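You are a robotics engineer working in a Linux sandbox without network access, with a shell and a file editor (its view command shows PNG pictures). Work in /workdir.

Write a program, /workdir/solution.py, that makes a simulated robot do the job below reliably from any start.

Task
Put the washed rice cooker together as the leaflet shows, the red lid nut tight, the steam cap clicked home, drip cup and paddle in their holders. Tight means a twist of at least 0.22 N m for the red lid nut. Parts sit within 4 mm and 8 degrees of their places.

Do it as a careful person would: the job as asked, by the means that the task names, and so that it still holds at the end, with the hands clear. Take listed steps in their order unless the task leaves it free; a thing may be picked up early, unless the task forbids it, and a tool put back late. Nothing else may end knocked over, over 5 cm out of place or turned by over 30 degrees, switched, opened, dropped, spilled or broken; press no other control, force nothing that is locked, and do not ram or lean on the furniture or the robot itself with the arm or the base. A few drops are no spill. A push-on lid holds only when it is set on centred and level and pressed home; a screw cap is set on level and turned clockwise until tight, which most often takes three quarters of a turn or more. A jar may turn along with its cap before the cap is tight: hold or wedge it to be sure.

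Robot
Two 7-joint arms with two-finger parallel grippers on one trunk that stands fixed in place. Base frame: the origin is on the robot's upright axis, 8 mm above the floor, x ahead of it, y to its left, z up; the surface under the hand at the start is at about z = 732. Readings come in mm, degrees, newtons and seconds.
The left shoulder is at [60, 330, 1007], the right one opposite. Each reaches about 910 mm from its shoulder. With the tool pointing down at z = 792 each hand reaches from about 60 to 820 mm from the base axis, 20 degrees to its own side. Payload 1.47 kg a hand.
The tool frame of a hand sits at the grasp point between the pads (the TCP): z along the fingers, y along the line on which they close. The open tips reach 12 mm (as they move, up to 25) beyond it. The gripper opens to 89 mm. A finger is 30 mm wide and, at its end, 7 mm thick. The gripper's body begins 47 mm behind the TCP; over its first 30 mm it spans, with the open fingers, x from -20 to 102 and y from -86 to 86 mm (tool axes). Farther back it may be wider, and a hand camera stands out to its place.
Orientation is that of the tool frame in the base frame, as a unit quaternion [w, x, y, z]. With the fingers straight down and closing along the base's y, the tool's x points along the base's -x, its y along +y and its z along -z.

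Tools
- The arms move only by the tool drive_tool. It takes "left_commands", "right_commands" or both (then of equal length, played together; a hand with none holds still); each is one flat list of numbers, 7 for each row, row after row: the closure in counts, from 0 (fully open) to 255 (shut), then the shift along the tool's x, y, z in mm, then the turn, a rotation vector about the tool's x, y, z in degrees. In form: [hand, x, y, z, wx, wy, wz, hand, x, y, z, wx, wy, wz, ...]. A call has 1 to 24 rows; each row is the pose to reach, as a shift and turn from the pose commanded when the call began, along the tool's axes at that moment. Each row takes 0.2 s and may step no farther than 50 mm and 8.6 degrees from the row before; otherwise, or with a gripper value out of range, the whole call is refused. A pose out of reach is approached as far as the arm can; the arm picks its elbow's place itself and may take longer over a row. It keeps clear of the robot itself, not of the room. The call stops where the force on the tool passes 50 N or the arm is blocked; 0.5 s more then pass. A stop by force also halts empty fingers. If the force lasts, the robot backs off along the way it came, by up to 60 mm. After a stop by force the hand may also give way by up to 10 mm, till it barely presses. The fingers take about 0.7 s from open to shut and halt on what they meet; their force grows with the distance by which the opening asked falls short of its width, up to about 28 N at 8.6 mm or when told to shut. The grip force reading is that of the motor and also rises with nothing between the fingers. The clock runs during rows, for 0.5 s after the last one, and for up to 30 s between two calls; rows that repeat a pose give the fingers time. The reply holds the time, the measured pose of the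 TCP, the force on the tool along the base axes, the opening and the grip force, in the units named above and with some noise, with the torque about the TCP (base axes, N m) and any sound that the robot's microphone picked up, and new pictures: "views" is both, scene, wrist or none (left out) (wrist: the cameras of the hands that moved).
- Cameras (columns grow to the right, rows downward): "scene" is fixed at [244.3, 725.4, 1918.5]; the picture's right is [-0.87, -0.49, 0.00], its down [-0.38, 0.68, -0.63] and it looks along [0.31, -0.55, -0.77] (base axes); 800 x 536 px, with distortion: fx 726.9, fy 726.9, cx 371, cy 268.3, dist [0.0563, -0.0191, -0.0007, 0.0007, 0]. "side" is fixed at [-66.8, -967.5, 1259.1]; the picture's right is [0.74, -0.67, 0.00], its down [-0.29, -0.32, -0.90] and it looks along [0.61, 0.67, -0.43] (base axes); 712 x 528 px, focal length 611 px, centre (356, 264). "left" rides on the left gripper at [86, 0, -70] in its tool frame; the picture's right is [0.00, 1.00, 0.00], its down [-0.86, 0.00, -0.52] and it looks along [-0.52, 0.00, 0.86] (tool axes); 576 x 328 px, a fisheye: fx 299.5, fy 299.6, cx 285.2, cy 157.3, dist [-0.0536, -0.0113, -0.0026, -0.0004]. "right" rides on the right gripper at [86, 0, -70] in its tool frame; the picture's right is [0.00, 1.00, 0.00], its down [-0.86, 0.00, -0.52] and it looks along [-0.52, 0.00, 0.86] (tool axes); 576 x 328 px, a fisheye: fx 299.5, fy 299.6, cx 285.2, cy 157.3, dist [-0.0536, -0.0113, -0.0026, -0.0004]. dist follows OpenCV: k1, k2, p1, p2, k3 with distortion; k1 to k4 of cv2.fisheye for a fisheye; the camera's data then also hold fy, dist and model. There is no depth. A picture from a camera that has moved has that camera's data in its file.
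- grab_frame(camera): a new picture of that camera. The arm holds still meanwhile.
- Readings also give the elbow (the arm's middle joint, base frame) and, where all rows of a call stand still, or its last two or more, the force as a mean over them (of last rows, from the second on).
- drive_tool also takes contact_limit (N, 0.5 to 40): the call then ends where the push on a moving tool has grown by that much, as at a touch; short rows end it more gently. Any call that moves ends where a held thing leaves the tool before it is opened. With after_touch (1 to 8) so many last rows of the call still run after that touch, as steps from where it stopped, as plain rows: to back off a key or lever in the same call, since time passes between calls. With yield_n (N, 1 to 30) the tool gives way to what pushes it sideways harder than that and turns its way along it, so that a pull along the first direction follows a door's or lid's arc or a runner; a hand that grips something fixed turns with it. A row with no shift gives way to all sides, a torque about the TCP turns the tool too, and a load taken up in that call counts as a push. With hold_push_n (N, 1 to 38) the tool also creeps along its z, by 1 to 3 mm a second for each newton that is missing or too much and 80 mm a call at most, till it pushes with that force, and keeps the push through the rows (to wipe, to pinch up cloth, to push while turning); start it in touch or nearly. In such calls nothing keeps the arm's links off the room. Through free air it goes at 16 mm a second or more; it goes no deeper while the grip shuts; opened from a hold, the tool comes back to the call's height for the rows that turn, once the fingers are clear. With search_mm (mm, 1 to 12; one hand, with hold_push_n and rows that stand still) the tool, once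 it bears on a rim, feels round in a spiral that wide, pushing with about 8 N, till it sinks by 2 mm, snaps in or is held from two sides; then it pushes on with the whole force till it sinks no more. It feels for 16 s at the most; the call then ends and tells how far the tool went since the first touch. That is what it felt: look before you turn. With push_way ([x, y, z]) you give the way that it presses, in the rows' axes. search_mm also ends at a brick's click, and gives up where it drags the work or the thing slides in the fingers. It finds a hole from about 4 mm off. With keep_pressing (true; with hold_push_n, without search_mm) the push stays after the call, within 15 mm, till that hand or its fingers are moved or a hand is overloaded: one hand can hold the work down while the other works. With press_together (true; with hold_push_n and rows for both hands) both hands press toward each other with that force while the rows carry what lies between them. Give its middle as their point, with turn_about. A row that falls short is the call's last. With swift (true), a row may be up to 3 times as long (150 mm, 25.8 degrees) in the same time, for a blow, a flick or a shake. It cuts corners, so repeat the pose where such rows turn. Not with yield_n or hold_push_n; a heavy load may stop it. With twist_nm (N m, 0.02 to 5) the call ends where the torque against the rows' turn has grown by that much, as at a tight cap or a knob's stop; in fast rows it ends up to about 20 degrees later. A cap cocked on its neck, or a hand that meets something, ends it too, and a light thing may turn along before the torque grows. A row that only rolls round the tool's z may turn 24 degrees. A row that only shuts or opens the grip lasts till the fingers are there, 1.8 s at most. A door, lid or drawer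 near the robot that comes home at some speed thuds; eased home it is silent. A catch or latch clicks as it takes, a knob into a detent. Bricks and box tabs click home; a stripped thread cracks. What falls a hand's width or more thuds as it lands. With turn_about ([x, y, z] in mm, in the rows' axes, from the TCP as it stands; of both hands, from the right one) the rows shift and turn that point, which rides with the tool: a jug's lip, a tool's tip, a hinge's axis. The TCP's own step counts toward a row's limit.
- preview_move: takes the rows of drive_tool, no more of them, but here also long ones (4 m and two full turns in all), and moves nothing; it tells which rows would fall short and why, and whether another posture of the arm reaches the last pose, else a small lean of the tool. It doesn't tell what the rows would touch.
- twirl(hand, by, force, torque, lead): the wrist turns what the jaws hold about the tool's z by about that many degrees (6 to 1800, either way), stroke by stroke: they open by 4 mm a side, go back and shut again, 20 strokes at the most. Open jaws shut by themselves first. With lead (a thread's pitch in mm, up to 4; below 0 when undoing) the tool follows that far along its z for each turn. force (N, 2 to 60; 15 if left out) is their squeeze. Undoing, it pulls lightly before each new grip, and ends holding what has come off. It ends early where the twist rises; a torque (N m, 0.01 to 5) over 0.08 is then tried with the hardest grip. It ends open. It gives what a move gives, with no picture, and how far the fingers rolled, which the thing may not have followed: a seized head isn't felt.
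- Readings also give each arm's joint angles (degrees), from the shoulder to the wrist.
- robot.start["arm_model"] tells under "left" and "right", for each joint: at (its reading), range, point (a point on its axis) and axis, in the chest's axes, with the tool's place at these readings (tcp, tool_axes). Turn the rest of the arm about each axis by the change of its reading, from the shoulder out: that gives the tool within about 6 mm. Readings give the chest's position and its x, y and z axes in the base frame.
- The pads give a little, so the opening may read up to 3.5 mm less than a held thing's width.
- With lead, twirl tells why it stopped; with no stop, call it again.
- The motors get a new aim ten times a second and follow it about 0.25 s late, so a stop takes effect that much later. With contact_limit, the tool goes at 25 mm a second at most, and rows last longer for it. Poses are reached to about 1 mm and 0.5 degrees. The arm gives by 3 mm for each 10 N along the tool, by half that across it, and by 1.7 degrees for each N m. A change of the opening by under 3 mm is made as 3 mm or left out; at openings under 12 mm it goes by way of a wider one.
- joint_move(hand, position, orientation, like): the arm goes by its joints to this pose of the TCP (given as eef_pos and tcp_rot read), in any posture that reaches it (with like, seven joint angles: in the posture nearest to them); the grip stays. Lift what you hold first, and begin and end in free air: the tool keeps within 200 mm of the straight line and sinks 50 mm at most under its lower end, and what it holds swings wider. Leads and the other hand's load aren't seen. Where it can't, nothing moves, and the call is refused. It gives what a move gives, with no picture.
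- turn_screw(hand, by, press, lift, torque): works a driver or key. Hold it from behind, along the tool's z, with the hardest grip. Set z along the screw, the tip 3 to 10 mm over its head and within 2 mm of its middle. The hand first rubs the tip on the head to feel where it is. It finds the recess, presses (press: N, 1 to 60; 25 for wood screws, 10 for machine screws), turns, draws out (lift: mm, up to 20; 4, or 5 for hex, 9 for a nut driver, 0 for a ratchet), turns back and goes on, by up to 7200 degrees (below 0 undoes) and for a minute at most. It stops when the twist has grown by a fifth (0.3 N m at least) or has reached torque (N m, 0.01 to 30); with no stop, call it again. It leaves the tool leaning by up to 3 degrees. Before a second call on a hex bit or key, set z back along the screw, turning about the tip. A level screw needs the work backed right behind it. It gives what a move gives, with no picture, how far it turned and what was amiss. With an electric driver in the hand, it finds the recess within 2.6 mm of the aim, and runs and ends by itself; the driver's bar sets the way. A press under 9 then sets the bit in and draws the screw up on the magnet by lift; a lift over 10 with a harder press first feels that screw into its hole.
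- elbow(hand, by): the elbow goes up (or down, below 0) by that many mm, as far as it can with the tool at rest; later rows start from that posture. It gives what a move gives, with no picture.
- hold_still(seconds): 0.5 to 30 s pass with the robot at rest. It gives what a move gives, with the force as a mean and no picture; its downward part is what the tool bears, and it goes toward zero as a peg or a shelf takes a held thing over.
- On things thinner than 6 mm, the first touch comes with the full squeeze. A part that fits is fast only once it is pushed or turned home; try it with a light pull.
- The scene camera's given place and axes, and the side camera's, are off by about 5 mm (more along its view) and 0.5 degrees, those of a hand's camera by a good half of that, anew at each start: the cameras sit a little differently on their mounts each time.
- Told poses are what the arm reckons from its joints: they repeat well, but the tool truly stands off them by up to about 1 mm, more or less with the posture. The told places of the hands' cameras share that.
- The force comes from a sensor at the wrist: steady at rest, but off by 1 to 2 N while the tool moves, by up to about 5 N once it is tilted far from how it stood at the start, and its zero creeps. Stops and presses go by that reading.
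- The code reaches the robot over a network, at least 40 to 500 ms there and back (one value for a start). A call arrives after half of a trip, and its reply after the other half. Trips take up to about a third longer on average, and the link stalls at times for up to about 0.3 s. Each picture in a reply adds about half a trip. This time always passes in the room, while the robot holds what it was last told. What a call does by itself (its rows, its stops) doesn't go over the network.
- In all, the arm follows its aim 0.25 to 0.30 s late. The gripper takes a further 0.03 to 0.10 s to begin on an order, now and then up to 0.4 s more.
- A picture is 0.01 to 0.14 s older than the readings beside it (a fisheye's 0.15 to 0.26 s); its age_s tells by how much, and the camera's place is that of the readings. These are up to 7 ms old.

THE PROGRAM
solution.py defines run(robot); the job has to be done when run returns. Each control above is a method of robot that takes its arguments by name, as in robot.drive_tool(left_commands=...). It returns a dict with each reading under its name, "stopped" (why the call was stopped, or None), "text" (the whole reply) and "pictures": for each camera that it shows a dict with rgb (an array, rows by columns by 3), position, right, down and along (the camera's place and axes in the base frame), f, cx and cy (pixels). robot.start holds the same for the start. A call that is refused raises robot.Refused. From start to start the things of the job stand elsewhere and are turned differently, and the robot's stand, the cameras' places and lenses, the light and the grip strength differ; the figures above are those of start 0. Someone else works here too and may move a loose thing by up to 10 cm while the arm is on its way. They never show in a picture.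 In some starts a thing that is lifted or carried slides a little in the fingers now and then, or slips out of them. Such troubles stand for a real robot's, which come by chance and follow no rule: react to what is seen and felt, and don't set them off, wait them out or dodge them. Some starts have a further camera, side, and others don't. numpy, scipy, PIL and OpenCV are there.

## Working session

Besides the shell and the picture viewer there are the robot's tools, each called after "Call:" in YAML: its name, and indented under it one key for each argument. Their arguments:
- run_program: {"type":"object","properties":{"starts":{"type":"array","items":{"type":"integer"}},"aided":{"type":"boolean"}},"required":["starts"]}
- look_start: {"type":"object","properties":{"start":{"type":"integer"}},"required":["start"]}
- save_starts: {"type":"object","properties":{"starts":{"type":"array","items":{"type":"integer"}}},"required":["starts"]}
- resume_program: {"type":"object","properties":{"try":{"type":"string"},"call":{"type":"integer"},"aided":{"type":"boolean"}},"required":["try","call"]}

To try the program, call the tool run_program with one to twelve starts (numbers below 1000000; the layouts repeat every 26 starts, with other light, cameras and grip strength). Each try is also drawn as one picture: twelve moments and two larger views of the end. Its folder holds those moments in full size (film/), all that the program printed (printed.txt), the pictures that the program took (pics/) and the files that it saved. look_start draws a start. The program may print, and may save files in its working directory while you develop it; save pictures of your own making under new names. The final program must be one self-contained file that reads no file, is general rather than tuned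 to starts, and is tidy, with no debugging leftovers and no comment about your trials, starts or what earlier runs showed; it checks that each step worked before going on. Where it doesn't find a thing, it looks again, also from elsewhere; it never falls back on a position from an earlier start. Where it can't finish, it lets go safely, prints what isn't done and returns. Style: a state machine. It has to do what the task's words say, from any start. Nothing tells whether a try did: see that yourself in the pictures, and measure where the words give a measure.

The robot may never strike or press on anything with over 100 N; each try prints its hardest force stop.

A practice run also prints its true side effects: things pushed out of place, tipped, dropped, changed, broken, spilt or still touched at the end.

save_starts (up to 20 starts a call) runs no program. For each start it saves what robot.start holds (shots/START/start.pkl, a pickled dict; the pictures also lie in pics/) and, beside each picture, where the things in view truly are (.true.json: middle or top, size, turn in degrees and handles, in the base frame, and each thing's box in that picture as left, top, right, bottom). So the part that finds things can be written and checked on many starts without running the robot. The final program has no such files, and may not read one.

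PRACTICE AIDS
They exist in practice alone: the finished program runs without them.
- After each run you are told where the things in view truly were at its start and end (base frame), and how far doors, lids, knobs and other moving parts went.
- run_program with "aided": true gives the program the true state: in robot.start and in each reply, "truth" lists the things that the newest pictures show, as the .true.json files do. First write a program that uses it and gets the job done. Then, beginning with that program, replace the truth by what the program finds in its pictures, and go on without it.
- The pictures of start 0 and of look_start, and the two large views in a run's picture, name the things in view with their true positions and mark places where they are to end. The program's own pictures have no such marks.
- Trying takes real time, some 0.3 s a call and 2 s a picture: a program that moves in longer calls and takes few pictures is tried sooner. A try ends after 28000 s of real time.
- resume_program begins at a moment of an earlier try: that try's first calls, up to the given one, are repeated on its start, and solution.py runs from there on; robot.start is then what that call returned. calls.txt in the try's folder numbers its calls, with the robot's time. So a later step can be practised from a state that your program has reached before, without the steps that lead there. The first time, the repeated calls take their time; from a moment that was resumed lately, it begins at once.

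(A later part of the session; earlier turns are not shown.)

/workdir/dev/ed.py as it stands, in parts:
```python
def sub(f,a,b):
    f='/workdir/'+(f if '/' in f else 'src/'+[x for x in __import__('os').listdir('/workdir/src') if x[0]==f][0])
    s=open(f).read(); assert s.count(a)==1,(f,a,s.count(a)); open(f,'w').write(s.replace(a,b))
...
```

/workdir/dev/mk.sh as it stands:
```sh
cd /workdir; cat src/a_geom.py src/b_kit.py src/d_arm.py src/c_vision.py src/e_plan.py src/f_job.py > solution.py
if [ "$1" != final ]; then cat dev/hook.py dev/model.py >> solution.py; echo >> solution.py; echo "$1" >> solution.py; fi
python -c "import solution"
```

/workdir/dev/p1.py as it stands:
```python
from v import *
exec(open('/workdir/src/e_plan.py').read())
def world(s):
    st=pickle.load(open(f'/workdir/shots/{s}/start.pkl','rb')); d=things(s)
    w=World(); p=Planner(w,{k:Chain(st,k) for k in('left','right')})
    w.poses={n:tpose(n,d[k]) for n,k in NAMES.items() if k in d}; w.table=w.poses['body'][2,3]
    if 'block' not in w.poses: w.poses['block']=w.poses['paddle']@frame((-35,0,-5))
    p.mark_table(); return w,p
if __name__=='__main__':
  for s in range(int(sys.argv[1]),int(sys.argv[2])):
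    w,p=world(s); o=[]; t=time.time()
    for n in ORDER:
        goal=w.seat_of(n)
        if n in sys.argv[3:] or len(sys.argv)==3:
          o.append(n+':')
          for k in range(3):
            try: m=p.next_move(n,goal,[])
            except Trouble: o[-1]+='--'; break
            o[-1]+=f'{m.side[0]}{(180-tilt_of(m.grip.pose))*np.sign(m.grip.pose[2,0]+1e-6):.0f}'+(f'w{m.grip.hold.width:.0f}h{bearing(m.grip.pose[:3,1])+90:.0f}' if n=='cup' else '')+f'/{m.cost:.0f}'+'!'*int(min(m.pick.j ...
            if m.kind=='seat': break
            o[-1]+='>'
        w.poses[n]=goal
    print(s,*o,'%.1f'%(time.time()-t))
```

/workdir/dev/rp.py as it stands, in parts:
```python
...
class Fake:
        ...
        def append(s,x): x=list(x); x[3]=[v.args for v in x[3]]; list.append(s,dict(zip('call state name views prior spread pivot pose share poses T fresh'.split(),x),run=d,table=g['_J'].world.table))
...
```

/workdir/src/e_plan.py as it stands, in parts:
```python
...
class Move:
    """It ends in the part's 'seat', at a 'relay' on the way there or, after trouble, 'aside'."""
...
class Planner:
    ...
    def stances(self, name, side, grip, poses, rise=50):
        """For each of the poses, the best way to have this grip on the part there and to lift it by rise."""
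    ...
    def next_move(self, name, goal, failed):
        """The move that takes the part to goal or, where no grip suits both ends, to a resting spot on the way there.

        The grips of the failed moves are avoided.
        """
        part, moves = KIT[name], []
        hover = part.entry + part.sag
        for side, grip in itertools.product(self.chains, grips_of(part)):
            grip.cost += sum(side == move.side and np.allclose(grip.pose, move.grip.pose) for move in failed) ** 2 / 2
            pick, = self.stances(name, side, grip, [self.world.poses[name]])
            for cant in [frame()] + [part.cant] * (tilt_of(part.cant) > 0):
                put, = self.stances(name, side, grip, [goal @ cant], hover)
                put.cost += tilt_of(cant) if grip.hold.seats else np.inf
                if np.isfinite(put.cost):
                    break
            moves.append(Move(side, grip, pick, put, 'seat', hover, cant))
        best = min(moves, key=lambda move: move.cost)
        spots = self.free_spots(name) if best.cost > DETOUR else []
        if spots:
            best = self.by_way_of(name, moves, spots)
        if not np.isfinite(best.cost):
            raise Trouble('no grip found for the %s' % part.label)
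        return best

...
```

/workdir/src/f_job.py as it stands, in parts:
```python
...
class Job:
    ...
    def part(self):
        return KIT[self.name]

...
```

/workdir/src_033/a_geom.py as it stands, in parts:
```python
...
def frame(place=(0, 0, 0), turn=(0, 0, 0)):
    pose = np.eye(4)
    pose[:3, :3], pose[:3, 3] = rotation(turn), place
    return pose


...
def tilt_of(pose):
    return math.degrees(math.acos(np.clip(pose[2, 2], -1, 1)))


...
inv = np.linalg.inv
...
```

```bash
cd /workdir; cat src/f_job.py | head -c 29000
```

```text
# ---------------------------------------------------------------- the job

ATTEMPTS = 8
FAR, NEAR = 360, 230
PLAIN = .62
TIGHT = .31
PITCH = 1.25
STROKE = 240
NUT_OPENING = 55
OFF_CENTRE, PADDLE_OFF_CENTRE = 2.4, 3.2
PADDLE_PLAY, PADDLE_LEAN = 2, .9
OVERVIEW = {'left': [(140, 45), (140, 20), (400, 20), (400, 45)],
            'right': [(-180, 45), (-180, 20), (-480, 20), (-480, 45)]}
TABLE_TOUR = [(x, y) for y in (-660, -420, -180, 60, 300, 540) for x in (500, 800)]
PECKS = sorted(grid((3.9, 1.3), (3.9, 1.3), 0, 0, 0, 0), key=lambda peck: math.hypot(*peck))
TWISTS = [(0, 0, 0, 0, 0, angle) for angle in (.8, -.8, 1.6, -1.6)]
PROUD = {'nut': 4.5, 'cap': 1.5}
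RECENTRE = {'gasket': 'insert', 'weight': 'lid', 'paddle': 'paddle', 'cup': 'lid'}


class Job:
    """The state machine. Each state is a method that returns the next state."""

    def __init__(self, robot):
        self.robot = robot
        self.arms = {side: Arm(robot, side) for side in ('left', 'right')}
        self.arm = self.arms['left']
        self.world = World()
        self.planner = Planner(self.world, {side: arm.chain for side, arm in self.arms.items()})
        self.mounts = {}
        self.todo, self.done, self.on_block = list(ORDER), [], set(ON_BLOCK)
        self.failures, self.failed_moves = 0, []
        self.move = self.held = self.goal = self.rounds = None

    def run(self):
        state = self.survey
        while state:
            try:
                state = state()
            except (Trouble, self.robot.Refused) as trouble:
                print('Trouble:', trouble)
                self.failures += 1
                state = self.recover if self.failures < ATTEMPTS + 3 else None
        if self.todo:
            print('Not done:', ', '.join(KIT[name].label for name in self.todo))

    @property
    def name(self):
        return self.todo[0]

    @property
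    def part(self):
        return KIT[self.name]

    # ------------------------------------------------------------ states: finding things

    def survey(self):
        """Looks over the whole table with both hands."""
        views = []
        for side, arm in self.arms.items():
            pictures = []
            for y, lean in OVERVIEW[side]:
                self.travel(arm, shifted(tool(0, lean), (500 + 4 * lean, y, 1080)))
                pictures.append((arm.picture(), arm.pose))
            self.mounts[side], _ = camera_mount(pictures)
            views += [View(picture, hand, arm.width, self.mounts[side]) for picture, hand in pictures]
        self.world.take_stock(views)
        return self.look_again

    def look_again(self):
        """Takes closer looks for as long as something is missing."""
        for first in range(0, len(TABLE_TOUR), 2):
            if self.world.poses.keys() < KIT.keys():
                self.world.take_stock([view for place in TABLE_TOUR[first:first + 2]
                                       for view in self.looks_at(vec(*place, self.world.table), 2)])
        missing = [KIT[name].label for name in KIT if name not in self.world.poses]
        if missing:
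            print('Not found:', ', '.join(missing))
            return self.finish
        self.planner.mark_table()
        return self.plan

    def search(self):
        """Looks for a part that is not where it was: first round its last place, then all over the table."""
        world, name, part = self.world, self.name, self.part
        last = vec(*world.poses[name][:2, 3], world.table)
        world.let_fall(name)
        tour = sorted((vec(*place, world.table) for place in TABLE_TOUR), key=lambda place: norm(place - last))
        for place in [last] + tour:
            views = list(self.looks_at(place, 3))
            world.follow('body', self.done, views)
            world.follow('block', self.on_block, views)
            if self.stands_at(shifted(world.seat_of(name), PROUD.get(name, 0) * UP), place, views):
                return self.inspect if name in self.done else self.secure
            if name in ON_BLOCK and self.stands_at(world.poses['block'] @ part.on_block, place, views):
                self.on_block.add(name)
                return self.plan
            pose, merit = world.find_fallen(name, views, place, 230)
            if merit > SURE - .1 and part.rests:
                centre = part.centre(pose)
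                pose, merit = world.find_fallen(name, list(self.looks_at(centre, 3, NEAR)), centre, 35)
            if merit > SURE:
                world.poses[name] = pose
                return self.plan
        print('Not found:', self.part.label)
        return self.finish

    # ------------------------------------------------------------ states: moving a part

    def plan(self):
        if not self.todo:
            return self.finish
        self.move = self.planner.next_move(self.name, self.world.seat_of(self.name), self.failed_moves)
        self.use(self.move.side)
        return self.approach

    def approach(self):
        """Hovers over the part and sees exactly where it is."""
        arm, pick = self.arm, self.move.pick
        hand = pick.pose @ self.move.grip.pose
        hovers = [shifted(hand, 45 * way_off(hand) - back * hand[:3, 2]) for back in (25, 0)]
        arm.fingers(OPEN)
        self.travel(arm, hovers[np.isinf(arm.chain.solve(hovers, pick.joints)[1]).argmin()], pick.joints)
        spread = IN_PLACE if self.name in (*self.on_block, *self.done) else ON_TABLE
        view = self.look()
        pose, share = self.world.track(self.name, [view], pick.pose, spread, self.part.level(pick.pose))
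        if self.world.certainty(self.name, [view], pose, share) < .42:
            raise Trouble('the %s is not where it was' % self.part.label)
        if self.name == 'cup' and self.failures and tilt_of(pose) < 10 and not self.world.opens_up(view, pose):
            return self.turn_cup
        self.world.poses[self.name] = pose
        return self.grasp

    def turn_cup(self):
        """The cup looks much the same on any narrow side, so after a fall these are tried in turn."""
        self.world.poses['cup'] = self.world.poses['cup'] @ tipped(90, self.part.middle, self.part.middle)
        self.failures += 1
        return self.plan if self.failures < ATTEMPTS else self.finish

    def grasp(self):
        arm, grip, pose = self.arm, self.move.grip, self.world.poses[self.name]
        hand, hold = pose @ grip.pose, grip.hold
        up, feel = way_off(hand), hold.touch is not None and tilt_of(pose @ inv(hold.rest)) < 5
        arm.fingers(grip.opening)
        arm.reach(shifted(hand, 32 * up), PAD)
        if arm.sink(shifted(hand, 3 * feel * up), 4, up=up):
            if (arm.pose - hand)[:3, 3] @ up > 3 + 3 * feel:
                raise Trouble('the fingers met something on their way to the %s' % self.part.label)
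            arm.nudge(1.5 * up)
        elif not feel:
            arm.settle(hand, PAD)
        if feel:
            arm.sink(shifted(hand, -5 * UP), 3, 1)
            arm.nudge(hold.touch * UP)
        arm.fingers(0)
        if not (-4.5 < arm.width - hold.width < 3 if hold.seats else 5 < arm.width < grip.opening - 3):
            raise Trouble('the fingers did not close on the %s' % self.part.label)
        self.held = inv(arm.pose) @ pose
        for either in self.arms.values():
            either.heard = ''
        if self.name in self.done:
            return self.poise if self.name == 'paddle' else self.recentre
        return self.lift

    def lift(self):
        """Raises the part; on the table, it is first drawn out from under anything that overhangs it."""
        arm, part, pose = self.arm, self.part, self.world.poses[self.name]
        up = way_off(arm.pose)
        if self.name not in self.on_block and tilt_of(pose @ inv(self.move.grip.hold.rest)) < 5 \
                and apply(pose, part.hull)[:, 2].min() < self.world.table + 5:
            aside = self.planner.way_up(self.name, pose @ part.slant, up)
            self.rock(shifted(pose @ part.slant, aside), 2)
        arm.nudge(50 * up, 4)
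        self.check_hold()
        return self.carry

    def carry(self):
        part, move = self.part, self.move
        self.goal = move.put.pose
        self.rounds = [PECKS[:1], PECKS[:1] + TWISTS * bool(part.points_at) + PECKS[1:9], PECKS[:1] + PECKS[9:21]]
        self.travel(self.arm, self.hand_for(self.goal @ part.slant, move.hover), move.put.joints)
        self.check_hold()
        self.on_block.discard(self.name)
        return self.align if move.kind == 'seat' else self.set_down

    def set_down(self):
        """Rests the part on the table."""
        arm, slant = self.arm, self.part.slant
        if not arm.sink(self.hand_for(self.goal @ slant, 4), 3):
            arm.sink(self.hand_for(self.goal, -30), 3, 1.5)
        if tilt_of(slant):
            self.rock(arm.pose @ self.held @ inv(slant), 1, contact_limit=5)
        self.check_hold()
        self.world.poses[self.name] = shifted(self.goal, (arm.pose @ self.held - self.goal)[:3, 3] * (1, 1, 0))
        self.let_go()
        if self.failures >= ATTEMPTS:
            return self.finish
        return self.plan if self.move.kind == 'relay' and self.move.grip.hold.cost < ASKEW else self.search

    def align(self):
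        """Sees the part and its seat in one picture, and brings the part over the seat."""
        arm, part = self.arm, self.part
        for _ in range(4):
            view = self.look()
            self.check_hold()
            self.see_held(view)
            self.see_cooker([view], part.host)
            self.goal = self.world.nearest_seat(self.name) @ self.move.cant
            hover = self.hand_for(self.goal @ part.slant, np.clip(self.height(), part.entry + 14, part.entry + 30))
            if norm((hover - arm.pose)[:3, 3]) < 5 and norm(turn_of(inv(hover) @ arm.pose)) < 3:
                break
            arm.glide(hover, 5, 2)
            arm.check_way()
        return self.lower

    def lower(self):
        """Lowers the part into its seat. Where it stays on the rim, looks anew and feels round a few times."""
        arm, entry, slant, proud = self.arm, self.part.entry, self.part.slant, PROUD.get(self.name, 0)
        above = entry + 4
        for peck in self.rounds.pop(0):
            goal = varied(self.goal, [peck])[0]
            arm.reach(self.hand_for(goal @ slant, above), self.held[:3, 3])
            caught = tilt_of(slant) > 0 and not self.tip_in(goal)
            landed = caught or any(arm.sink(self.hand_for(goal, depth), 3, stride) for depth, stride in
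                                   ((entry - 4, 2), (proud + 3, 4), (proud - 12, 1.2)) if depth < self.height())
            if not caught and proud + 2 < self.height() < entry - 2.5:
                arm.sink(self.hand_for(goal, proud - 1), 7, 1.5)
            self.check_hold()
            if landed and self.height() < proud + 3.5 + tilt_of(slant) / 2:
                return self.poise if self.name == 'paddle' else self.release
            if not landed:
                break
            if not tilt_of(slant):
                above = self.height() + 3
        self.rock(goal @ slant, max(entry + 14, above + 5))
        if not self.rounds:
            raise Trouble('the %s does not go into its seat' % self.part.label)
        return self.align

    def recentre(self):
        """Slides a part that has crept aside back to the middle of its seat."""
        self.goal = self.world.centred(self.name)
        self.arm.reach(self.hand_for(self.goal, 0), self.held[:3, 3])
        return self.release

    def poise(self):
        """The paddle does not stand by itself, so it is laid against a wall of its holder, all but upright."""
        seat, mouth = self.world.nearest_seat('paddle'), frame(self.part.entry * UP)
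        now = inv(seat) @ self.arm.pose @ self.held
        if self.name in self.done:
            side, wall = np.sign(now[0, 2]), (now @ mouth)[0, 3]
        else:
            side = np.sign((seat - self.world.poses['body'])[:3, 3] @ seat[:3, 0])
            wall = PADDLE_PLAY * side
        self.goal = varied(seat, [(wall, 0, now[2, 3], 0, side * PADDLE_LEAN, 0)], mouth)[0]
        self.arm.nudge(1.5 * UP)
        self.arm.reach(self.hand_for(self.goal, 1), self.held[:3, 3])
        return self.release

    def release(self):
        self.world.poses[self.name] = shifted(self.goal @ inv(self.move.cant), PROUD.get(self.name, 0) * UP)
        self.let_go()
        return self.inspect if self.name in self.done else self.check

    def check(self):
        """Sees whether the part sits where it should."""
        views = itertools.chain([self.look()], self.looks_at(self.part.centre(self.goal), 2, NEAR))
        if not any(self.see_cooker([view], self.name) for view in views):
            raise Trouble('the %s is not in its seat' % self.part.label)
        return self.secure

    def secure(self):
        return {'nut': self.take_nut, 'cap': self.press_cap}.get(self.name, self.advance)

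    def advance(self):
        print('The %s is in place.' % self.part.label)
        self.done.append(self.todo.pop(0))
        self.failures, self.failed_moves = 0, []
        if self.done[-1] in RECENTRE:
            self.todo.insert(0, RECENTRE[self.done[-1]])
            return self.inspect
        return self.plan

    def inspect(self):
        """Sees whether a part with play has stayed near enough to the middle of its seat."""
        poses, name = self.world.poses, self.name
        if name == 'paddle':
            views, allowed = self.looks_at(apply(poses[name], 70 * UP), 3, 280), PADDLE_OFF_CENTRE
        else:
            views, allowed = self.looks_at(KIT['body'].centre(poses['body']), 1, 310), OFF_CENTRE
        self.see_cooker(list(views), name)
        off = apply(self.world.centred(name) - poses[name], self.part.hull[:, 2].max() / 2 * UP)
        if norm(off[:2]) > allowed and self.failures < 3:
            self.failures += 1
        else:
            self.todo.pop(0)
            self.failures = 0
        return self.plan

    # ------------------------------------------------------------ states: nut and cap

    def take_nut(self):
        """Sets the nearer hand round the nut. It comes in leaning, which needs less reach than upright."""
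        nut = self.world.poses['nut'][:3, 3]
        self.use(min(self.arms, key=lambda side: norm(nut - self.arms[side].chain.shoulder)))
        arm = self.arm
        arm.fingers(NUT_OPENING)
        self.travel(arm, self.at_nut(nut + 35 * UP, 12))
        arm.reach(self.at_nut(nut + 26 * UP, 8), PAD)
        if arm.sink(self.at_nut(nut, 8), 4):
            raise Trouble('the fingers met something on their way to the nut')
        arm.glide(self.at_nut(nut, 0))
        return self.run_down

    def run_down(self):
        """Turns the nut in long strokes until it meets resistance."""
        for _ in range(10):
            self.regrip_nut(STROKE / 2)
            if not self.arm.screw(STROKE, 10, PITCH, twist_nm=.15):
                return self.tighten
        raise Trouble('the nut does not take')

    def tighten(self):
        """Turns the nut in small steps until the wrist reads enough torque."""
        arm = self.arm
        idle = self.regrip_nut(0)
        for _ in range(40):
            arm.screw(2, 10, PITCH)
            if arm.torque[2] - idle > TIGHT:
                return self.leave_nut
        return self.run_down

    def leave_nut(self):
        arm, poses = self.arm, self.world.poses
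        arm.fingers(NUT_OPENING)
        nut = vec(*arm.aim[:2, 3], self.world.seat_of('nut')[2, 3])
        arm.screw(turn_of(inv(arm.aim) @ self.at_nut(nut, 0))[2], 23)
        arm.glide(self.at_nut(nut + 30 * UP, 10), 10)
        arm.glide(self.at_nut(nut + 60 * UP, 25))
        poses['nut'] = frame(nut)
        view = self.look()
        self.see_cooker([view], 'lid')
        self.see_cooker([view], 'nut')
        return self.advance

    def press_cap(self):
        """Presses the cap with the shut fingertips, ever harder, until it is heard to snap."""
        top = apply(self.world.poses['cap'], 26 * UP)
        side, hand, tip = self.planner.poke(top, self.arm.side)
        self.use(side)
        arm = self.arm
        arm.fingers(0)
        self.travel(arm, shifted(hand, 35 * UP))
        arm.reach(shifted(hand, 6 * UP), tip)
        idle = arm.force
        arm.sink(shifted(hand, -10 * UP), 4, 2)
        for _ in range(18):
            load = arm.force - idle
            if self.snapped() or load[2] > 42 or not arm.nudge(load * (.5, .5, 0) - 3.5 * UP):
                break
        arm.glide(shifted(hand, 35 * UP), 10)
        if not self.snapped():
            raise Trouble('the steam cap did not click')
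        self.world.poses['cap'] = self.world.seat_of('cap')
        return self.advance

    # ------------------------------------------------------------ states: trouble and end

    def recover(self):
        """Frees the hand after trouble, and goes on to look for the part."""
        arm = self.arm
        self.failed_moves += [self.move] * bool(self.move)
        if self.held is not None:
            self.world.poses[self.name] = arm.pose @ self.held
            if arm.width > 3:
                return self.put_aside
        self.held = None
        if arm.closure == 255:
            arm.fingers(max(self.move.grip.opening, arm.width + 10))
        arm.nudge(45 * UP, 10)
        if not self.todo or self.failures >= ATTEMPTS:
            return self.finish
        return self.survey if self.planner.area is None else self.search

    def put_aside(self):
        """Takes the part to a free spot; if that has failed already, sets it down on what is under it."""
        if self.move.kind == 'aside':
            pose = self.world.poses[self.name] @ inv(self.part.slant)
            self.goal = shifted(pose, (self.world.table - apply(pose, self.part.hull)[:, 2].min()) * UP)
            return self.set_down
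        self.move = self.planner.way_out(self.name, self.move)
        self.arm.nudge(10 * UP, 5)
        return self.carry

    def finish(self):
        for arm in self.arms.values():
            self.park(arm)

    # ------------------------------------------------------------ helpers

    def travel(self, arm, goal, seed=None):
        """Takes the arm to goal. A load is ferried gently, unless the wrist would pass through its straight posture."""
        joints, strain = arm.chain.solve([goal], seed)
        if not np.isfinite(strain[0]):
            raise Trouble('a pose is out of the %s arm\'s reach' % arm.side)
        load = (self.name, self.held) if self.held is not None and arm is self.arm else None
        gentle = bool(load) and min(arm.joints[5], joints[0, 5]) > STRAIGHT_WRIST
        for start, end in self.planner.route(arm, goal, joints[0], load, gentle):
            if not gentle:
                arm.swing(*end)
            elif unit((start[0] - end[0])[:3, 3])[2] > .7:
                arm.ferry(start, end, contact_limit=8)
            else:
                arm.ferry(start, end)

    def park(self, arm):
        outward = np.sign(arm.chain.shoulder[1])
        goal = shifted(tool(20 * outward, 20), (400, 460 * outward, 1080))
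        if norm((goal - arm.pose)[:3, 3]) > 10:
            self.travel(arm, goal)

    def use(self, side):
        """Makes this the working arm, with the other one out of its way."""
        for arm in self.arms.values():
            if arm.side != side:
                self.park(arm)
        self.arm = self.arms[side]

    def look(self):
        return View(self.arm.picture(), self.arm.pose, self.arm.width, self.mounts[self.arm.side])

    def looks_at(self, place, count, distance=FAR):
        """Yields up to count views of the place from above, each from elsewhere."""
        for side, pose, joints in self.planner.viewpoints(place, distance, self.todo[:1])[:count]:
            self.use(side)
            self.travel(self.arm, pose, joints)
            self.arm.fingers(OPEN)
            yield self.look()

    def sight(self, name, pose, views, least):
        """How surely the views show a thing about at pose; where that is more than least, notes its place."""
        world = self.world
        if not views:
            return 0
        if name == 'paddle':
            pose, share = world.hunt(name, views, varied(pose, grid(0, 0, 0, 0, (8, 2), 0)), LEANING, frame(), 5)
        else:
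            pose, share = world.track(name, views, pose, IN_PLACE)
        if name == 'pin' and not world.fills(name, views, pose):  # the red ring round its hole looks alike
            return 0
        certainty = world.certainty(name, views, pose, share)
        if certainty > least:
            world.poses[name] = pose
        return certainty

    def stands_at(self, pose, place, views):
        """Whether the views of a place plainly show the part at a pose near it."""
        return norm((pose[:3, 3] - place)[:2]) < 200 and self.sight(self.name, pose, views, PLAIN) > PLAIN

    def see_cooker(self, views, name):
        """Places the cooker as the views see it, then one of its parts on it; tells whether that part was seen."""
        poses = self.world.poses
        before = poses['body']
        hidden = sum(map(len, self.world.shown('body', before, views))) < 23
        body = 0 if hidden else self.sight('body', before, views, SURE)
        self.world.move(self.done, poses['body'] @ inv(before))
        part = body if name == 'body' else self.sight(name, poses[name], views, SURE)
        if not hidden and max(body, part) < .15:
            raise Trouble('the %s is not where it should be' % KIT[name].label)
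        return part > SURE

    def see_held(self, view):
        """Sees how the part sits in the fingers; it may have slid down, drooped or swivelled."""
        world, prior = self.world, view.hand @ self.held
        pose, share = world.track(self.name, [view], prior, IN_HAND, inv(self.held) @ frame(PAD))
        pivot = inv(prior) @ frame(apply(view.hand, PAD), (0, 0, bearing(view.hand[:3, 1]) - 90))
        droop = abs(self.held[1, 3]) > 30 and (18, 6)
        for doubtful, middle, spans in ((.8, -9, (0, 0, (6, 4), droop, 0, 0)),
                                        (.5, 14, (not droop and (10, 10), 0, (28, 14), droop, (24, 12), 0))):
            if share < doubtful:
                guesses = varied(shifted(prior, middle * UP), grid(*spans), pivot)
                slid, better = world.hunt(self.name, [view], guesses, SLID, pivot, 14)
                pose, share = (slid, better) if better > share + .2 else (pose, share)
        if share < .42:
            raise Trouble('the %s does not sit in the fingers as it should' % self.part.label)
        self.held, world.poses[self.name] = inv(view.hand) @ pose, pose

    def snapped(self):
        return any('snap' in arm.heard for arm in self.arms.values())

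    def hand_for(self, pose, above):
        return shifted(pose, above * UP) @ inv(self.held)

    def height(self):
        """How far the held part is above its goal."""
        return (self.arm.pose @ self.held - self.goal)[2, 3]

    def check_hold(self):
        if self.arm.width < 3:
            raise Trouble('the %s slipped out of the fingers' % self.part.label)

    def let_go(self):
        self.arm.fingers(self.move.grip.opening)
        self.held = None
        self.arm.nudge(48 * UP, 10)

    def rock(self, pose, above, **options):
        """Eases the part to that much above pose, its low edge on a straight line; tells whether it got there."""
        hull = self.part.hull
        edge = apply(self.held, hull[apply(self.part.slant, hull)[:, 2].argmin()])
        return self.arm.glide(self.hand_for(pose, above), 5, 1.2, edge, **options)

    def tip_in(self, goal):
        """Dips the low edge of a slanted part into its seat and levels it on the way down; tells whether it got in."""
        arm, part = self.arm, self.part
        return not arm.sink(self.hand_for(goal @ part.slant, part.entry - 4), 3, 2) \
            and self.rock(goal, part.entry - 40, contact_limit=6)

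    def at_nut(self, foot, lean):
        """The hand's pose with its pads beside a nut that stands at foot."""
        hand = shifted(tool(bearing(foot - self.arm.chain.shoulder), lean), foot + 14 * UP)
        return hand @ frame(-PAD)

    def regrip_nut(self, back):
        """Opens, unwinds the wrist by whole flats to about back and shuts; gives the open hand's torque reading."""
        arm = self.arm
        arm.fingers(NUT_OPENING)
        arm.screw(-60 * round((arm.chain.roll_sense * arm.joints[6] + back) / 60), 23)
        place = (*self.world.poses['body'][:2, 3], self.world.seat_of('nut')[2, 3] + 30)
        arm.reach(shifted(tool(bearing(arm.pose[:3, 0]), 0), place), PAD)
        idle = arm.torque[2]
        arm.fingers(0)
        if abs(arm.width - KIT['nut'].holds[0].width) > 5:
            raise Trouble('the fingers did not close on the nut')
        return idle


def run(robot):
    Job(robot).run()
```

```bash
cd /workdir; cat src/f_job.py | tail -c +29001; cat src/b_kit.py
```

```text
# ---------------------------------------------------------------- the kit
# Each thing is described standing upright, with its foot at z = 0 and x pointing away from the user.

ROUND = tuple(range(0, 360, 15))
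TWOFOLD = (0, 180)
ASKEW = 8
WARMER, REDDER = vec(7, -7, 0), vec(1.8, -1.8, 0)
LIGHTER, DARKER, PALER = vec(1.5, 1.5, 1.5), vec(1.5, -2.4, -.4), vec(7, -6, 1)


@dataclass
class Blob:
    """Round a thing's middle, there is more colour at radius inner than at outer; its solids from first on have it."""
    inner: float
    outer: float
    colour: np.ndarray
    first: int = 0


@dataclass
class Hold:
    """A family of grips on a part in rest: the pads close on width round point, and stay above point's height.

    They open by play more. With touch, the tips first feel for what is under them and back off by that much.
    """
    point: tuple
    width: float
    headings: tuple
    leans: tuple
    play: float = 14
    cost: float = 0
    seats: bool = True
    touch: float = None
    rest: np.ndarray = field(default_factory=frame)


@dataclass
class Part:
    """Solids take up room; marks are edges to see, the outline first; middle is a height on the axis.

    The part slides by entry into its seat on host; it may do so at cant, which takes less reach.
    It is carried at slant, and may come to hang lower by sag.
    """
    label: str
    solids: list
    marks: list
    middle: float
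    blobs: list
    turns: tuple = (0,)
    holds: list = ()
    host: str = None
    seat: np.ndarray = None
    entry: float = 0
    sag: float = 30
    slant: np.ndarray = field(default_factory=frame)
    cant: np.ndarray = field(default_factory=frame)
    on_block: np.ndarray = None
    points_at: tuple = None
    rests: list = ()
    underside: list = ()

    def __post_init__(self):
        self.hull = np.array([point for solid in self.solids for point in solid.outline()])
        self.radius = norm(self.hull - self.middle * UP).max()

    def centre(self, pose):
        return apply(pose, self.middle * UP)

    def attitudes(self):
        """The ways in which the part can lie on the origin."""
        return [spin(heading) @ rest for rest in self.rests or [frame()]
                for heading in ((0,) if self.turns == ROUND and tilt_of(rest) % 180 < 1 else range(0, 360, 30))]

    def level(self, pose):
        """A frame with the base's axes at the middle of the part, in the frame of the part at pose."""
        return inv(pose) @ frame(self.centre(pose))


def rectangle(x, y, z):
    return Line([(x, y, z), (-x, y, z), (-x, -y, z), (x, -y, z), (x, y, z)])


def pair(box):
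    return [box, Box(box.x, (-box.y[1], -box.y[0]), box.z, box.bevel)]


def tipped(tilt, middle, height, roll=0):
    """A rest in which a part is tilted towards x, with its middle at height over the origin."""
    return frame((0, 0, height), (0, tilt, 0)) @ frame((0, 0, -middle), (0, 0, roll))


def shifting(point, width, rest):
    """Grips with which to turn a lying part, and wide ones with which to fetch it askew out of a tight spot."""
    return [Hold(point, width, TWOFOLD, (0,), cost=3, seats=False, rest=rest),
            Hold(point, width, range(0, 360, 30), (30, 50), play=30, cost=ASKEW, seats=False, rest=rest)]


def righting(width, side, over):
    """Grips for a round part that lies on its side or stands on its head."""
    return [*shifting((0, 0, 4), width, side),
            Hold((width / 2 - 19, 0, 3), width, (0,), (55, 62, 68), cost=2, seats=False, rest=over)]


POSTS = pair(Box((93.9, 106.7), (8.8, 18), (124, 149.2), 1.5))
HOLDERS = [Box((-29, 29), (113, 143), (46.7, 75), .5), Box((-33.2, 33.2), (-137.8, -122.2), (27.7, 70.5), .5)]
EARS = pair(Box((-20, 20), (93, 105.9), (92.8, 112), 2.5))
HANDLE = Box((-58, -44.2), (-25.9, 25.9), (24, 39.8), 2.5)
POT_SLANT = frame((0, -76, 0), (12, 0, 0)) @ frame((0, 79, 0))  # held level by one ear, it prises the fingers open
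NUT_SIDE, NUT_OVER = tipped(90, 12, 19.5), tipped(180, 12, 11.5)
CAP_SIDE, CAP_OVER = tipped(90, 19, 19), tipped(180, 19, 7)
PIN_SIDE, PIN_OVER = tipped(83, 24.5, 7.5), tipped(180, 24.5, 4.5)
WEIGHT_SIDE, WEIGHT_OVER = tipped(90, 13, 13), tipped(180, 13, 12.5)
PADDLE_FLAT = tipped(88.2, 32, 3.8)
CUP_SIDE, CUP_END, CUP_OVER = tipped(90, 24, 10.5, 90), tipped(90, 24, 24.5), tipped(180, 24, 24, 90)

KIT = {
    'body': Part(
        'cooker body',
        [Tube(108, 0, 118, 81), Tube(101, 0, 123, 85), Tube(90, 0, 33), Box((-125, -90), (-56, 56), (0, 100)),
         Box((-20, 20), (-125, 115), (40, 66)), *POSTS, *HOLDERS],
        [Ring(101.8, 125.4), Ring(80.95, 121.2), *POSTS, *HOLDERS],
        124, [Blob(92, 150, WARMER)]),
    'block': Part(
        'draining block',
        [Box((-65, 65), (-50, 50), (0, 22)), Box((27, 43), (-35, 35), (0, 42))],
        [rectangle(65, 50, 22)],
        22, [], TWOFOLD),
    'pot': Part(
        'inner pot',
        [Tube(79, 0, 94, 75.5), Tube(88, 90, 94, 75.5), Tube(79, 0, 3), *EARS],
        [Ring(87.9, 94.3), Ring(75.4, 94.3), *EARS],
        94, [Blob(72, 105, DARKER)], TWOFOLD,
        [Hold((0, 100, 94.3), 12, TWOFOLD, range(0, 91, 10), touch=0)],
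        'body', frame((0, 0, 35)), 92, sag=35, slant=POT_SLANT),
    'insert': Part(
        'steaming insert',
        [Tube(68.5, 0, 16), Tube(5, 16, 44), Tube(8, 44, 61.5)],
        [Ring(68.7, 16.5), Tube(7.9, 44, 60.5), Ring(8.05, 60.5)],
        16, [Blob(58, 82, WARMER), Blob(28, 82, WARMER)], ROUND,
        [Hold((0, 0, 38), 16, (0,), (0, 8, 15, 22))],
        'pot', frame((0, 0, 4)), 92),
    'gasket': Part(
        'sealing gasket',
        [Tube(87.3, 8, 14, 70), Tube(74, 0, 14, 70)],
        [Ring(87.7, 13.4, below=((87.5, 8),)), Ring(69.9, 12.3)],
        14, [Blob(78, 102, WARMER), Blob(78, 52, WARMER)], ROUND,
        [Hold((0, 78.3, 6.7), 19, TWOFOLD, (0, 15, 30))],
        'pot', frame((0, 0, 88)), 8),
    'plate': Part(
        'pressure plate',
        [Tube(86.5, 6, 10), Tube(68, 0, 10), Tube(7, 10, 47), Tube(4.7, 10, 53, at=(52, 0)),
         Box((85, 105.5), (-7.6, 7.6), (6, 10))],
        [Ring(87, 9.2), Line([(87, -7.6, 10), (105.5, -7.6, 10), (105.5, 7.6, 10), (87, 7.6, 10)]),
         Tube(4.7, 12, 53, at=(52, 0)), Ring(4.8, 52.2, (52, 0)), Tube(7, 12, 30)],
        10, [Blob(75, 100, WARMER), Blob(35, 100, WARMER)], (0,),
        [Hold((0, 0, 13), 14, ROUND, (0, 15, 30, 45, 55, 65))],
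        'gasket', frame((0, 0, 7.6)), 14, points_at=(100, 0, 0)),
    'lid': Part(
        'lid shell',
        [Tube(88, 0, 19), Tube(85, 0, 23), HANDLE],
        [Ring(86.2, 22, below=((88, 18.5), (88, 0))), Ring(7.8, 24), Ring(5.5, 24, (52, 0)), Ring(5.4, 24, (12, 52)),
         Ring(9.4, 24, (12, 52)), Ring(8.5, 24, (12, -52)), HANDLE],
        23, [Blob(74, 108, WARMER), Blob(74, 108, LIGHTER), Blob(28, 108, LIGHTER)], (0,),
        [Hold((-51, 0, 26), 14, (90, 270), (0, 15, -15, 30))],
        'plate', frame((0, 0, 9.4)), 44),
    'nut': Part(
        'red lid nut',
        [Tube(19.8, 6, 23), Tube(13.7, 0, 6)],
        [Ring(19.05, 23.3)],
        12, [Blob(9, 42, REDDER)], ROUND,
        [Hold((0, 0, 5), 41, (0,), (0, 12, 25, 40)),
         Hold((4, 0, 7), 41, (180,), (58, 65), cost=2, rest=NUT_SIDE), *righting(41, NUT_SIDE, NUT_OVER)],
        'lid', frame((0, 0, 24)), 14,
        rests=[frame(), NUT_SIDE, NUT_OVER], underside=[Ring(20, 6), Ring(13.7, 0), Tube(20, 6, 22)]),
    'cap': Part(
        'steam cap',
        [Tube(19, 12, 22), Tube(12.5, 12, 27), Tube(8, 0, 12)],
        [Ring(19.1, 22.5), Ring(9.7, 26.3), Ring(8.2, 26.3), Ring(5.2, 26.3), Ring(3.7, 26.3)],
        19, [Blob(13, 32, DARKER)], ROUND,
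        [Hold((0, 0, 15), 38, (0,), (0, 15, 30, 45, 55)),
         Hold((9, 0, 7), 38, (0,), (0,), cost=4, rest=CAP_SIDE),
         Hold((11, 0, 4), 38, (0,), (-15,), cost=3, rest=CAP_SIDE), *righting(38, CAP_SIDE, CAP_OVER)],
        'lid', frame((12, -52, 12)), 12, on_block=frame((-35, -20, 10)),
        rests=[frame(), tipped(47.5, 19, 18.7), CAP_SIDE, CAP_OVER],
        underside=[Ring(19.2, 12), Tube(19.2, 12, 22), Ring(8.1, 0), Tube(8.1, 0, 12)]),
    'pin': Part(
        'float pin',
        [Tube(7, 20, 29), Tube(4.5, 0, 20)],
        [Ring(7.1, 28.7, below=((7.1, 20),)), Tube(4.6, 0, 17), Ring(4.5, 0)],
        24.5, [Blob(3, 18, REDDER)], ROUND,
        [Hold((0, 0, 21), 14, (0,), (0, 15, 30, 45, 55)), Hold((11.5, 0, 2), 14, (0,), (0,), cost=4, rest=PIN_SIDE),
         *shifting((-5, 0, 2), 14, PIN_SIDE),
         Hold((-14, 0, 1.5), 9, (0,), (50, 55, 62), cost=2, seats=False, rest=PIN_OVER)],
        'lid', frame((12, 52, 4)), 20, on_block=frame((-40, 25, 5)),
        rests=[frame(), PIN_SIDE, PIN_OVER], underside=[Ring(7, 20), Tube(7.1, 20, 29)]),
    'weight': Part(
        'pressure weight',
        [Tube(13, 0, 17), Tube(13, 17, 23.5), Tube(7, 17, 25.5)],
        [Ring(13.1, 23.9, below=((12.85, .2),)), Tube(12.8, 0, 23), Ring(13, 16.5)],
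        13, [Blob(6, 32, DARKER, 1), Blob(6, 32, WARMER)], ROUND,
        [Hold((0, 0, 6), 26, (0,), (0, 15, 30, 45)),
         Hold((3, 0, 2), 26, (180,), (58, 65), cost=2, rest=WEIGHT_SIDE), *righting(26, WEIGHT_SIDE, WEIGHT_OVER)],
        'lid', frame((52, 0, 28)), 16, rests=[frame(), WEIGHT_SIDE, WEIGHT_OVER], underside=[Ring(12.85, .2)]),
    'paddle': Part(
        'rice paddle',
        [Box((-2.6, 2.6), (-27.5, 27.5), (0, 55)), Box((-2.6, 2.6), (-18, 18), (55, 68)),
         Box((-4.5, 4.5), (-8.8, 8.8), (68, 164.5))],
        [Box((-4.6, 4.6), (-10.6, 10.6), (80, 160), .8, draft=(0, .022), ways=(2,)),
         Box((-4.6, 4.6), (-7, 7), (76, 164.6), .8, ways=(1,)), Line([(0, -20, -.4), (0, 20, -.4)]),
         Box((-3.2, 3.2), (-27.7, 27.7), (8, 54.6), 1, ways=(2,)),
         *(Line([(x, side * 27.8, 54.6), (x, side * 9.5, 81)]) for side in (-1, 1) for x in (-2.7, 2.7))],
        32, [Blob(17, 48, WARMER), Blob(17, 48, LIGHTER)], TWOFOLD,
        [Hold((0, 0, 130), 20, (0,), (0, -20, -40)), Hold((0, 0, 130), 20, (0,), (20, 40), seats=False),
         Hold((93, 0, 1.5), 20, (180,), (25, 35, 45, 55), touch=1.5, rest=PADDLE_FLAT),
         *shifting((100, 0, 1.5), 20, PADDLE_FLAT), *shifting((0, 0, 1), 56, PADDLE_FLAT)],
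        'body', frame((0, -130, 30), (0, 0, 90)), 41, sag=60, on_block=frame((35, 0, 5), (0, -1.1, 0)),
        rests=[PADDLE_FLAT]),
    'cup': Part(
        'drip cup',
        [Box((-22, 22), (-8, 8), (0, 1.5)), *pair(Box((-22, 22), (9.5, 10.7), (12, 47.5))),
         *(Box(x, (-8, 8), (12, 47.5)) for x in ((-24.7, -23.5), (23.5, 24.7)))],
        [rectangle(24.8, 10.8, 47.4), rectangle(23.2, 9.2, 47.4), rectangle(23.3, 9.3, .5),
         Box((-24.8, 24.8), (-10.8, 10.8), (0, 48), 3.3, draft=.023, ways=(2,))],
        24, [Blob(7, 48, PALER)], TWOFOLD,
        [Hold((0, 5, 37), 50, (90,), (0, 10, 15, 20)), Hold((0, -3, 37), 50, (90,), (0, 15)),
         Hold((0, 0, 37), 50, (90,), (30, 45, 60)), Hold((0, 0, 30), 22, (0,), (0, 15, 30, 45)),
         Hold((-14, 0, 30), 22, (0,), (35, 45, 55, 65), cost=1),
         Hold((-10, 0, 28), 22, (-45, -30, -15, 15, 30, 45), (45, 55, 65), play=50, cost=ASKEW, seats=False),
         Hold((0, 0, 2), 49, (180,), (55, 62), cost=2, seats=False, rest=CUP_SIDE),
         Hold((2, 0, 18), 21, (180,), (55, 62), cost=2, seats=False, rest=CUP_END),
         *shifting((0, 0, 3), 49, CUP_SIDE), *shifting((0, 0, 22), 21, CUP_END),
         Hold((-7, 0, 14), 49, (0,), (62, 68), cost=2, seats=False, rest=CUP_OVER),
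         Hold((0, 0, 18), 21, (90,), (0, 55, 62), cost=2, seats=False, rest=CUP_OVER)],
        'body', frame((0, 128, 50)), 25, cant=tipped(-6, 10, 12), rests=[frame(), CUP_SIDE, CUP_END, CUP_OVER]),
}
ORDER = [name for name, part in KIT.items() if part.host]
ON_BLOCK = [name for name, part in KIT.items() if part.on_block is not None]
SEARCH_ORDER = ['gasket', 'lid', 'pot', 'body', 'insert', 'plate', 'nut', 'block', 'weight', 'cup']
```

```bash
cd /workdir; bash dev/mk.sh; cd dev; time timeout 200 python -u p6.py 26 29
```

```text
26 pot:l50^358 insert:r8^265 gasket:r0^232 plate:r30^256 lid:r-15^308 nut:r25^240 cap:r15^276 pin:r30^245 weight:r15^287 paddle:r-63^460 cup:r15^308>r10^166
27 pot:l40^359 insert:r22^267 gasket:r0^232 plate:r30^256 lid:r-15^308 nut:r12^279 cap:l45^276 pin:l30^284 weight:r30^289 paddle:l-63^200>r-63^420 cup:r30^309>l30^169
28 pot:l40^359 insert:r22^267 gasket:r0^232 plate:r30^256 lid:r-15^308 nut:r12^279 cap:l45^326 pin:l30^284 weight:l45^288 paddle:l-63^150>r-63^420 cup:r30^364>r15^167
real	0m41.102s
user	0m40.726s
sys	0m0.050s
```

```bash
cd /workdir; cat dev/ed.py; cat > dev/e_.py <<'E'
from ed import *
sub('e', """            for cant in [frame()] + [part.cant] * (tilt_of(part.cant) > 0):
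                put, = self.stances(name, side, grip, [goal @ cant], hover)
                put.cost += tilt_of(cant) if grip.hold.seats else np.inf
                if np.isfinite(put.cost):
                    break
            moves.append(Move(side, grip, pick, put, 'seat', hover, cant))
""", """            for cant in [frame()] + [part.cant] * (tilt_of(part.cant) > 0):
                put, = self.stances(name, side, grip, [goal @ cant], hover)
                put.cost += tilt_of(cant) if grip.hold.seats else np.inf
                if np.isfinite(put.cost):
                    break
            turn = inv(goal @ cant) @ put.pose
            moves.append(Move(side, grip, pick, put, 'seat', hover, inv(turn) @ cant @ turn))
""")
E
cd dev; python e_.py; cd ..; bash dev/mk.sh; cd dev; (timeout 570 python -u p6.py 29 66 > /tmp/p6a.txt 2>&1 &) ; timeout 570 python -u p6.py 104 140 > /tmp/p6b.txt 2>&1; wc -l /tmp/p6?.txt; grep -E "NOWAY|--|Error" /tmp/p6?.txt
```

```text
def sub(f,a,b):
    f='/workdir/'+(f if '/' in f else 'src/'+[x for x in __import__('os').listdir('/workdir/src') if x[0]==f][0])
    s=open(f).read(); assert s.count(a)==1,(f,a,s.count(a)); open(f,'w').write(s.replace(a,b))
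def meth(f,name,new):
    """replace a method (4-space indented def) by new text"""
    import re
    f='/workdir/src/'+[x for x in __import__('os').listdir('/workdir/src') if x[0]==f][0]
    s=open(f).read(); m=re.findall(r'^    def %s\(.*\n(?:(?:        .*)?\n)*'%name,s,re.M); assert len(m)==1,(name,len(m))
    old=m[0].rstrip('\n')+'\n'; new=new.strip('\n')
    open(f,'w').write(s.replace(old,new+'\n') if new else s.replace(old+'\n',''))
   35 /tmp/p6a.txt
   36 /tmp/p6b.txt
   71 total
/tmp/p6b.txt:132 pot:-- insert:r22^267 gasket:r0^232 plate:r15^255 lid:r-15^308 nut:r12^279 cap:l45^326 pin:l30^245 weight:l45^288 paddle:l-63^330>r-63^350 cup:r30^309>r15^167
```

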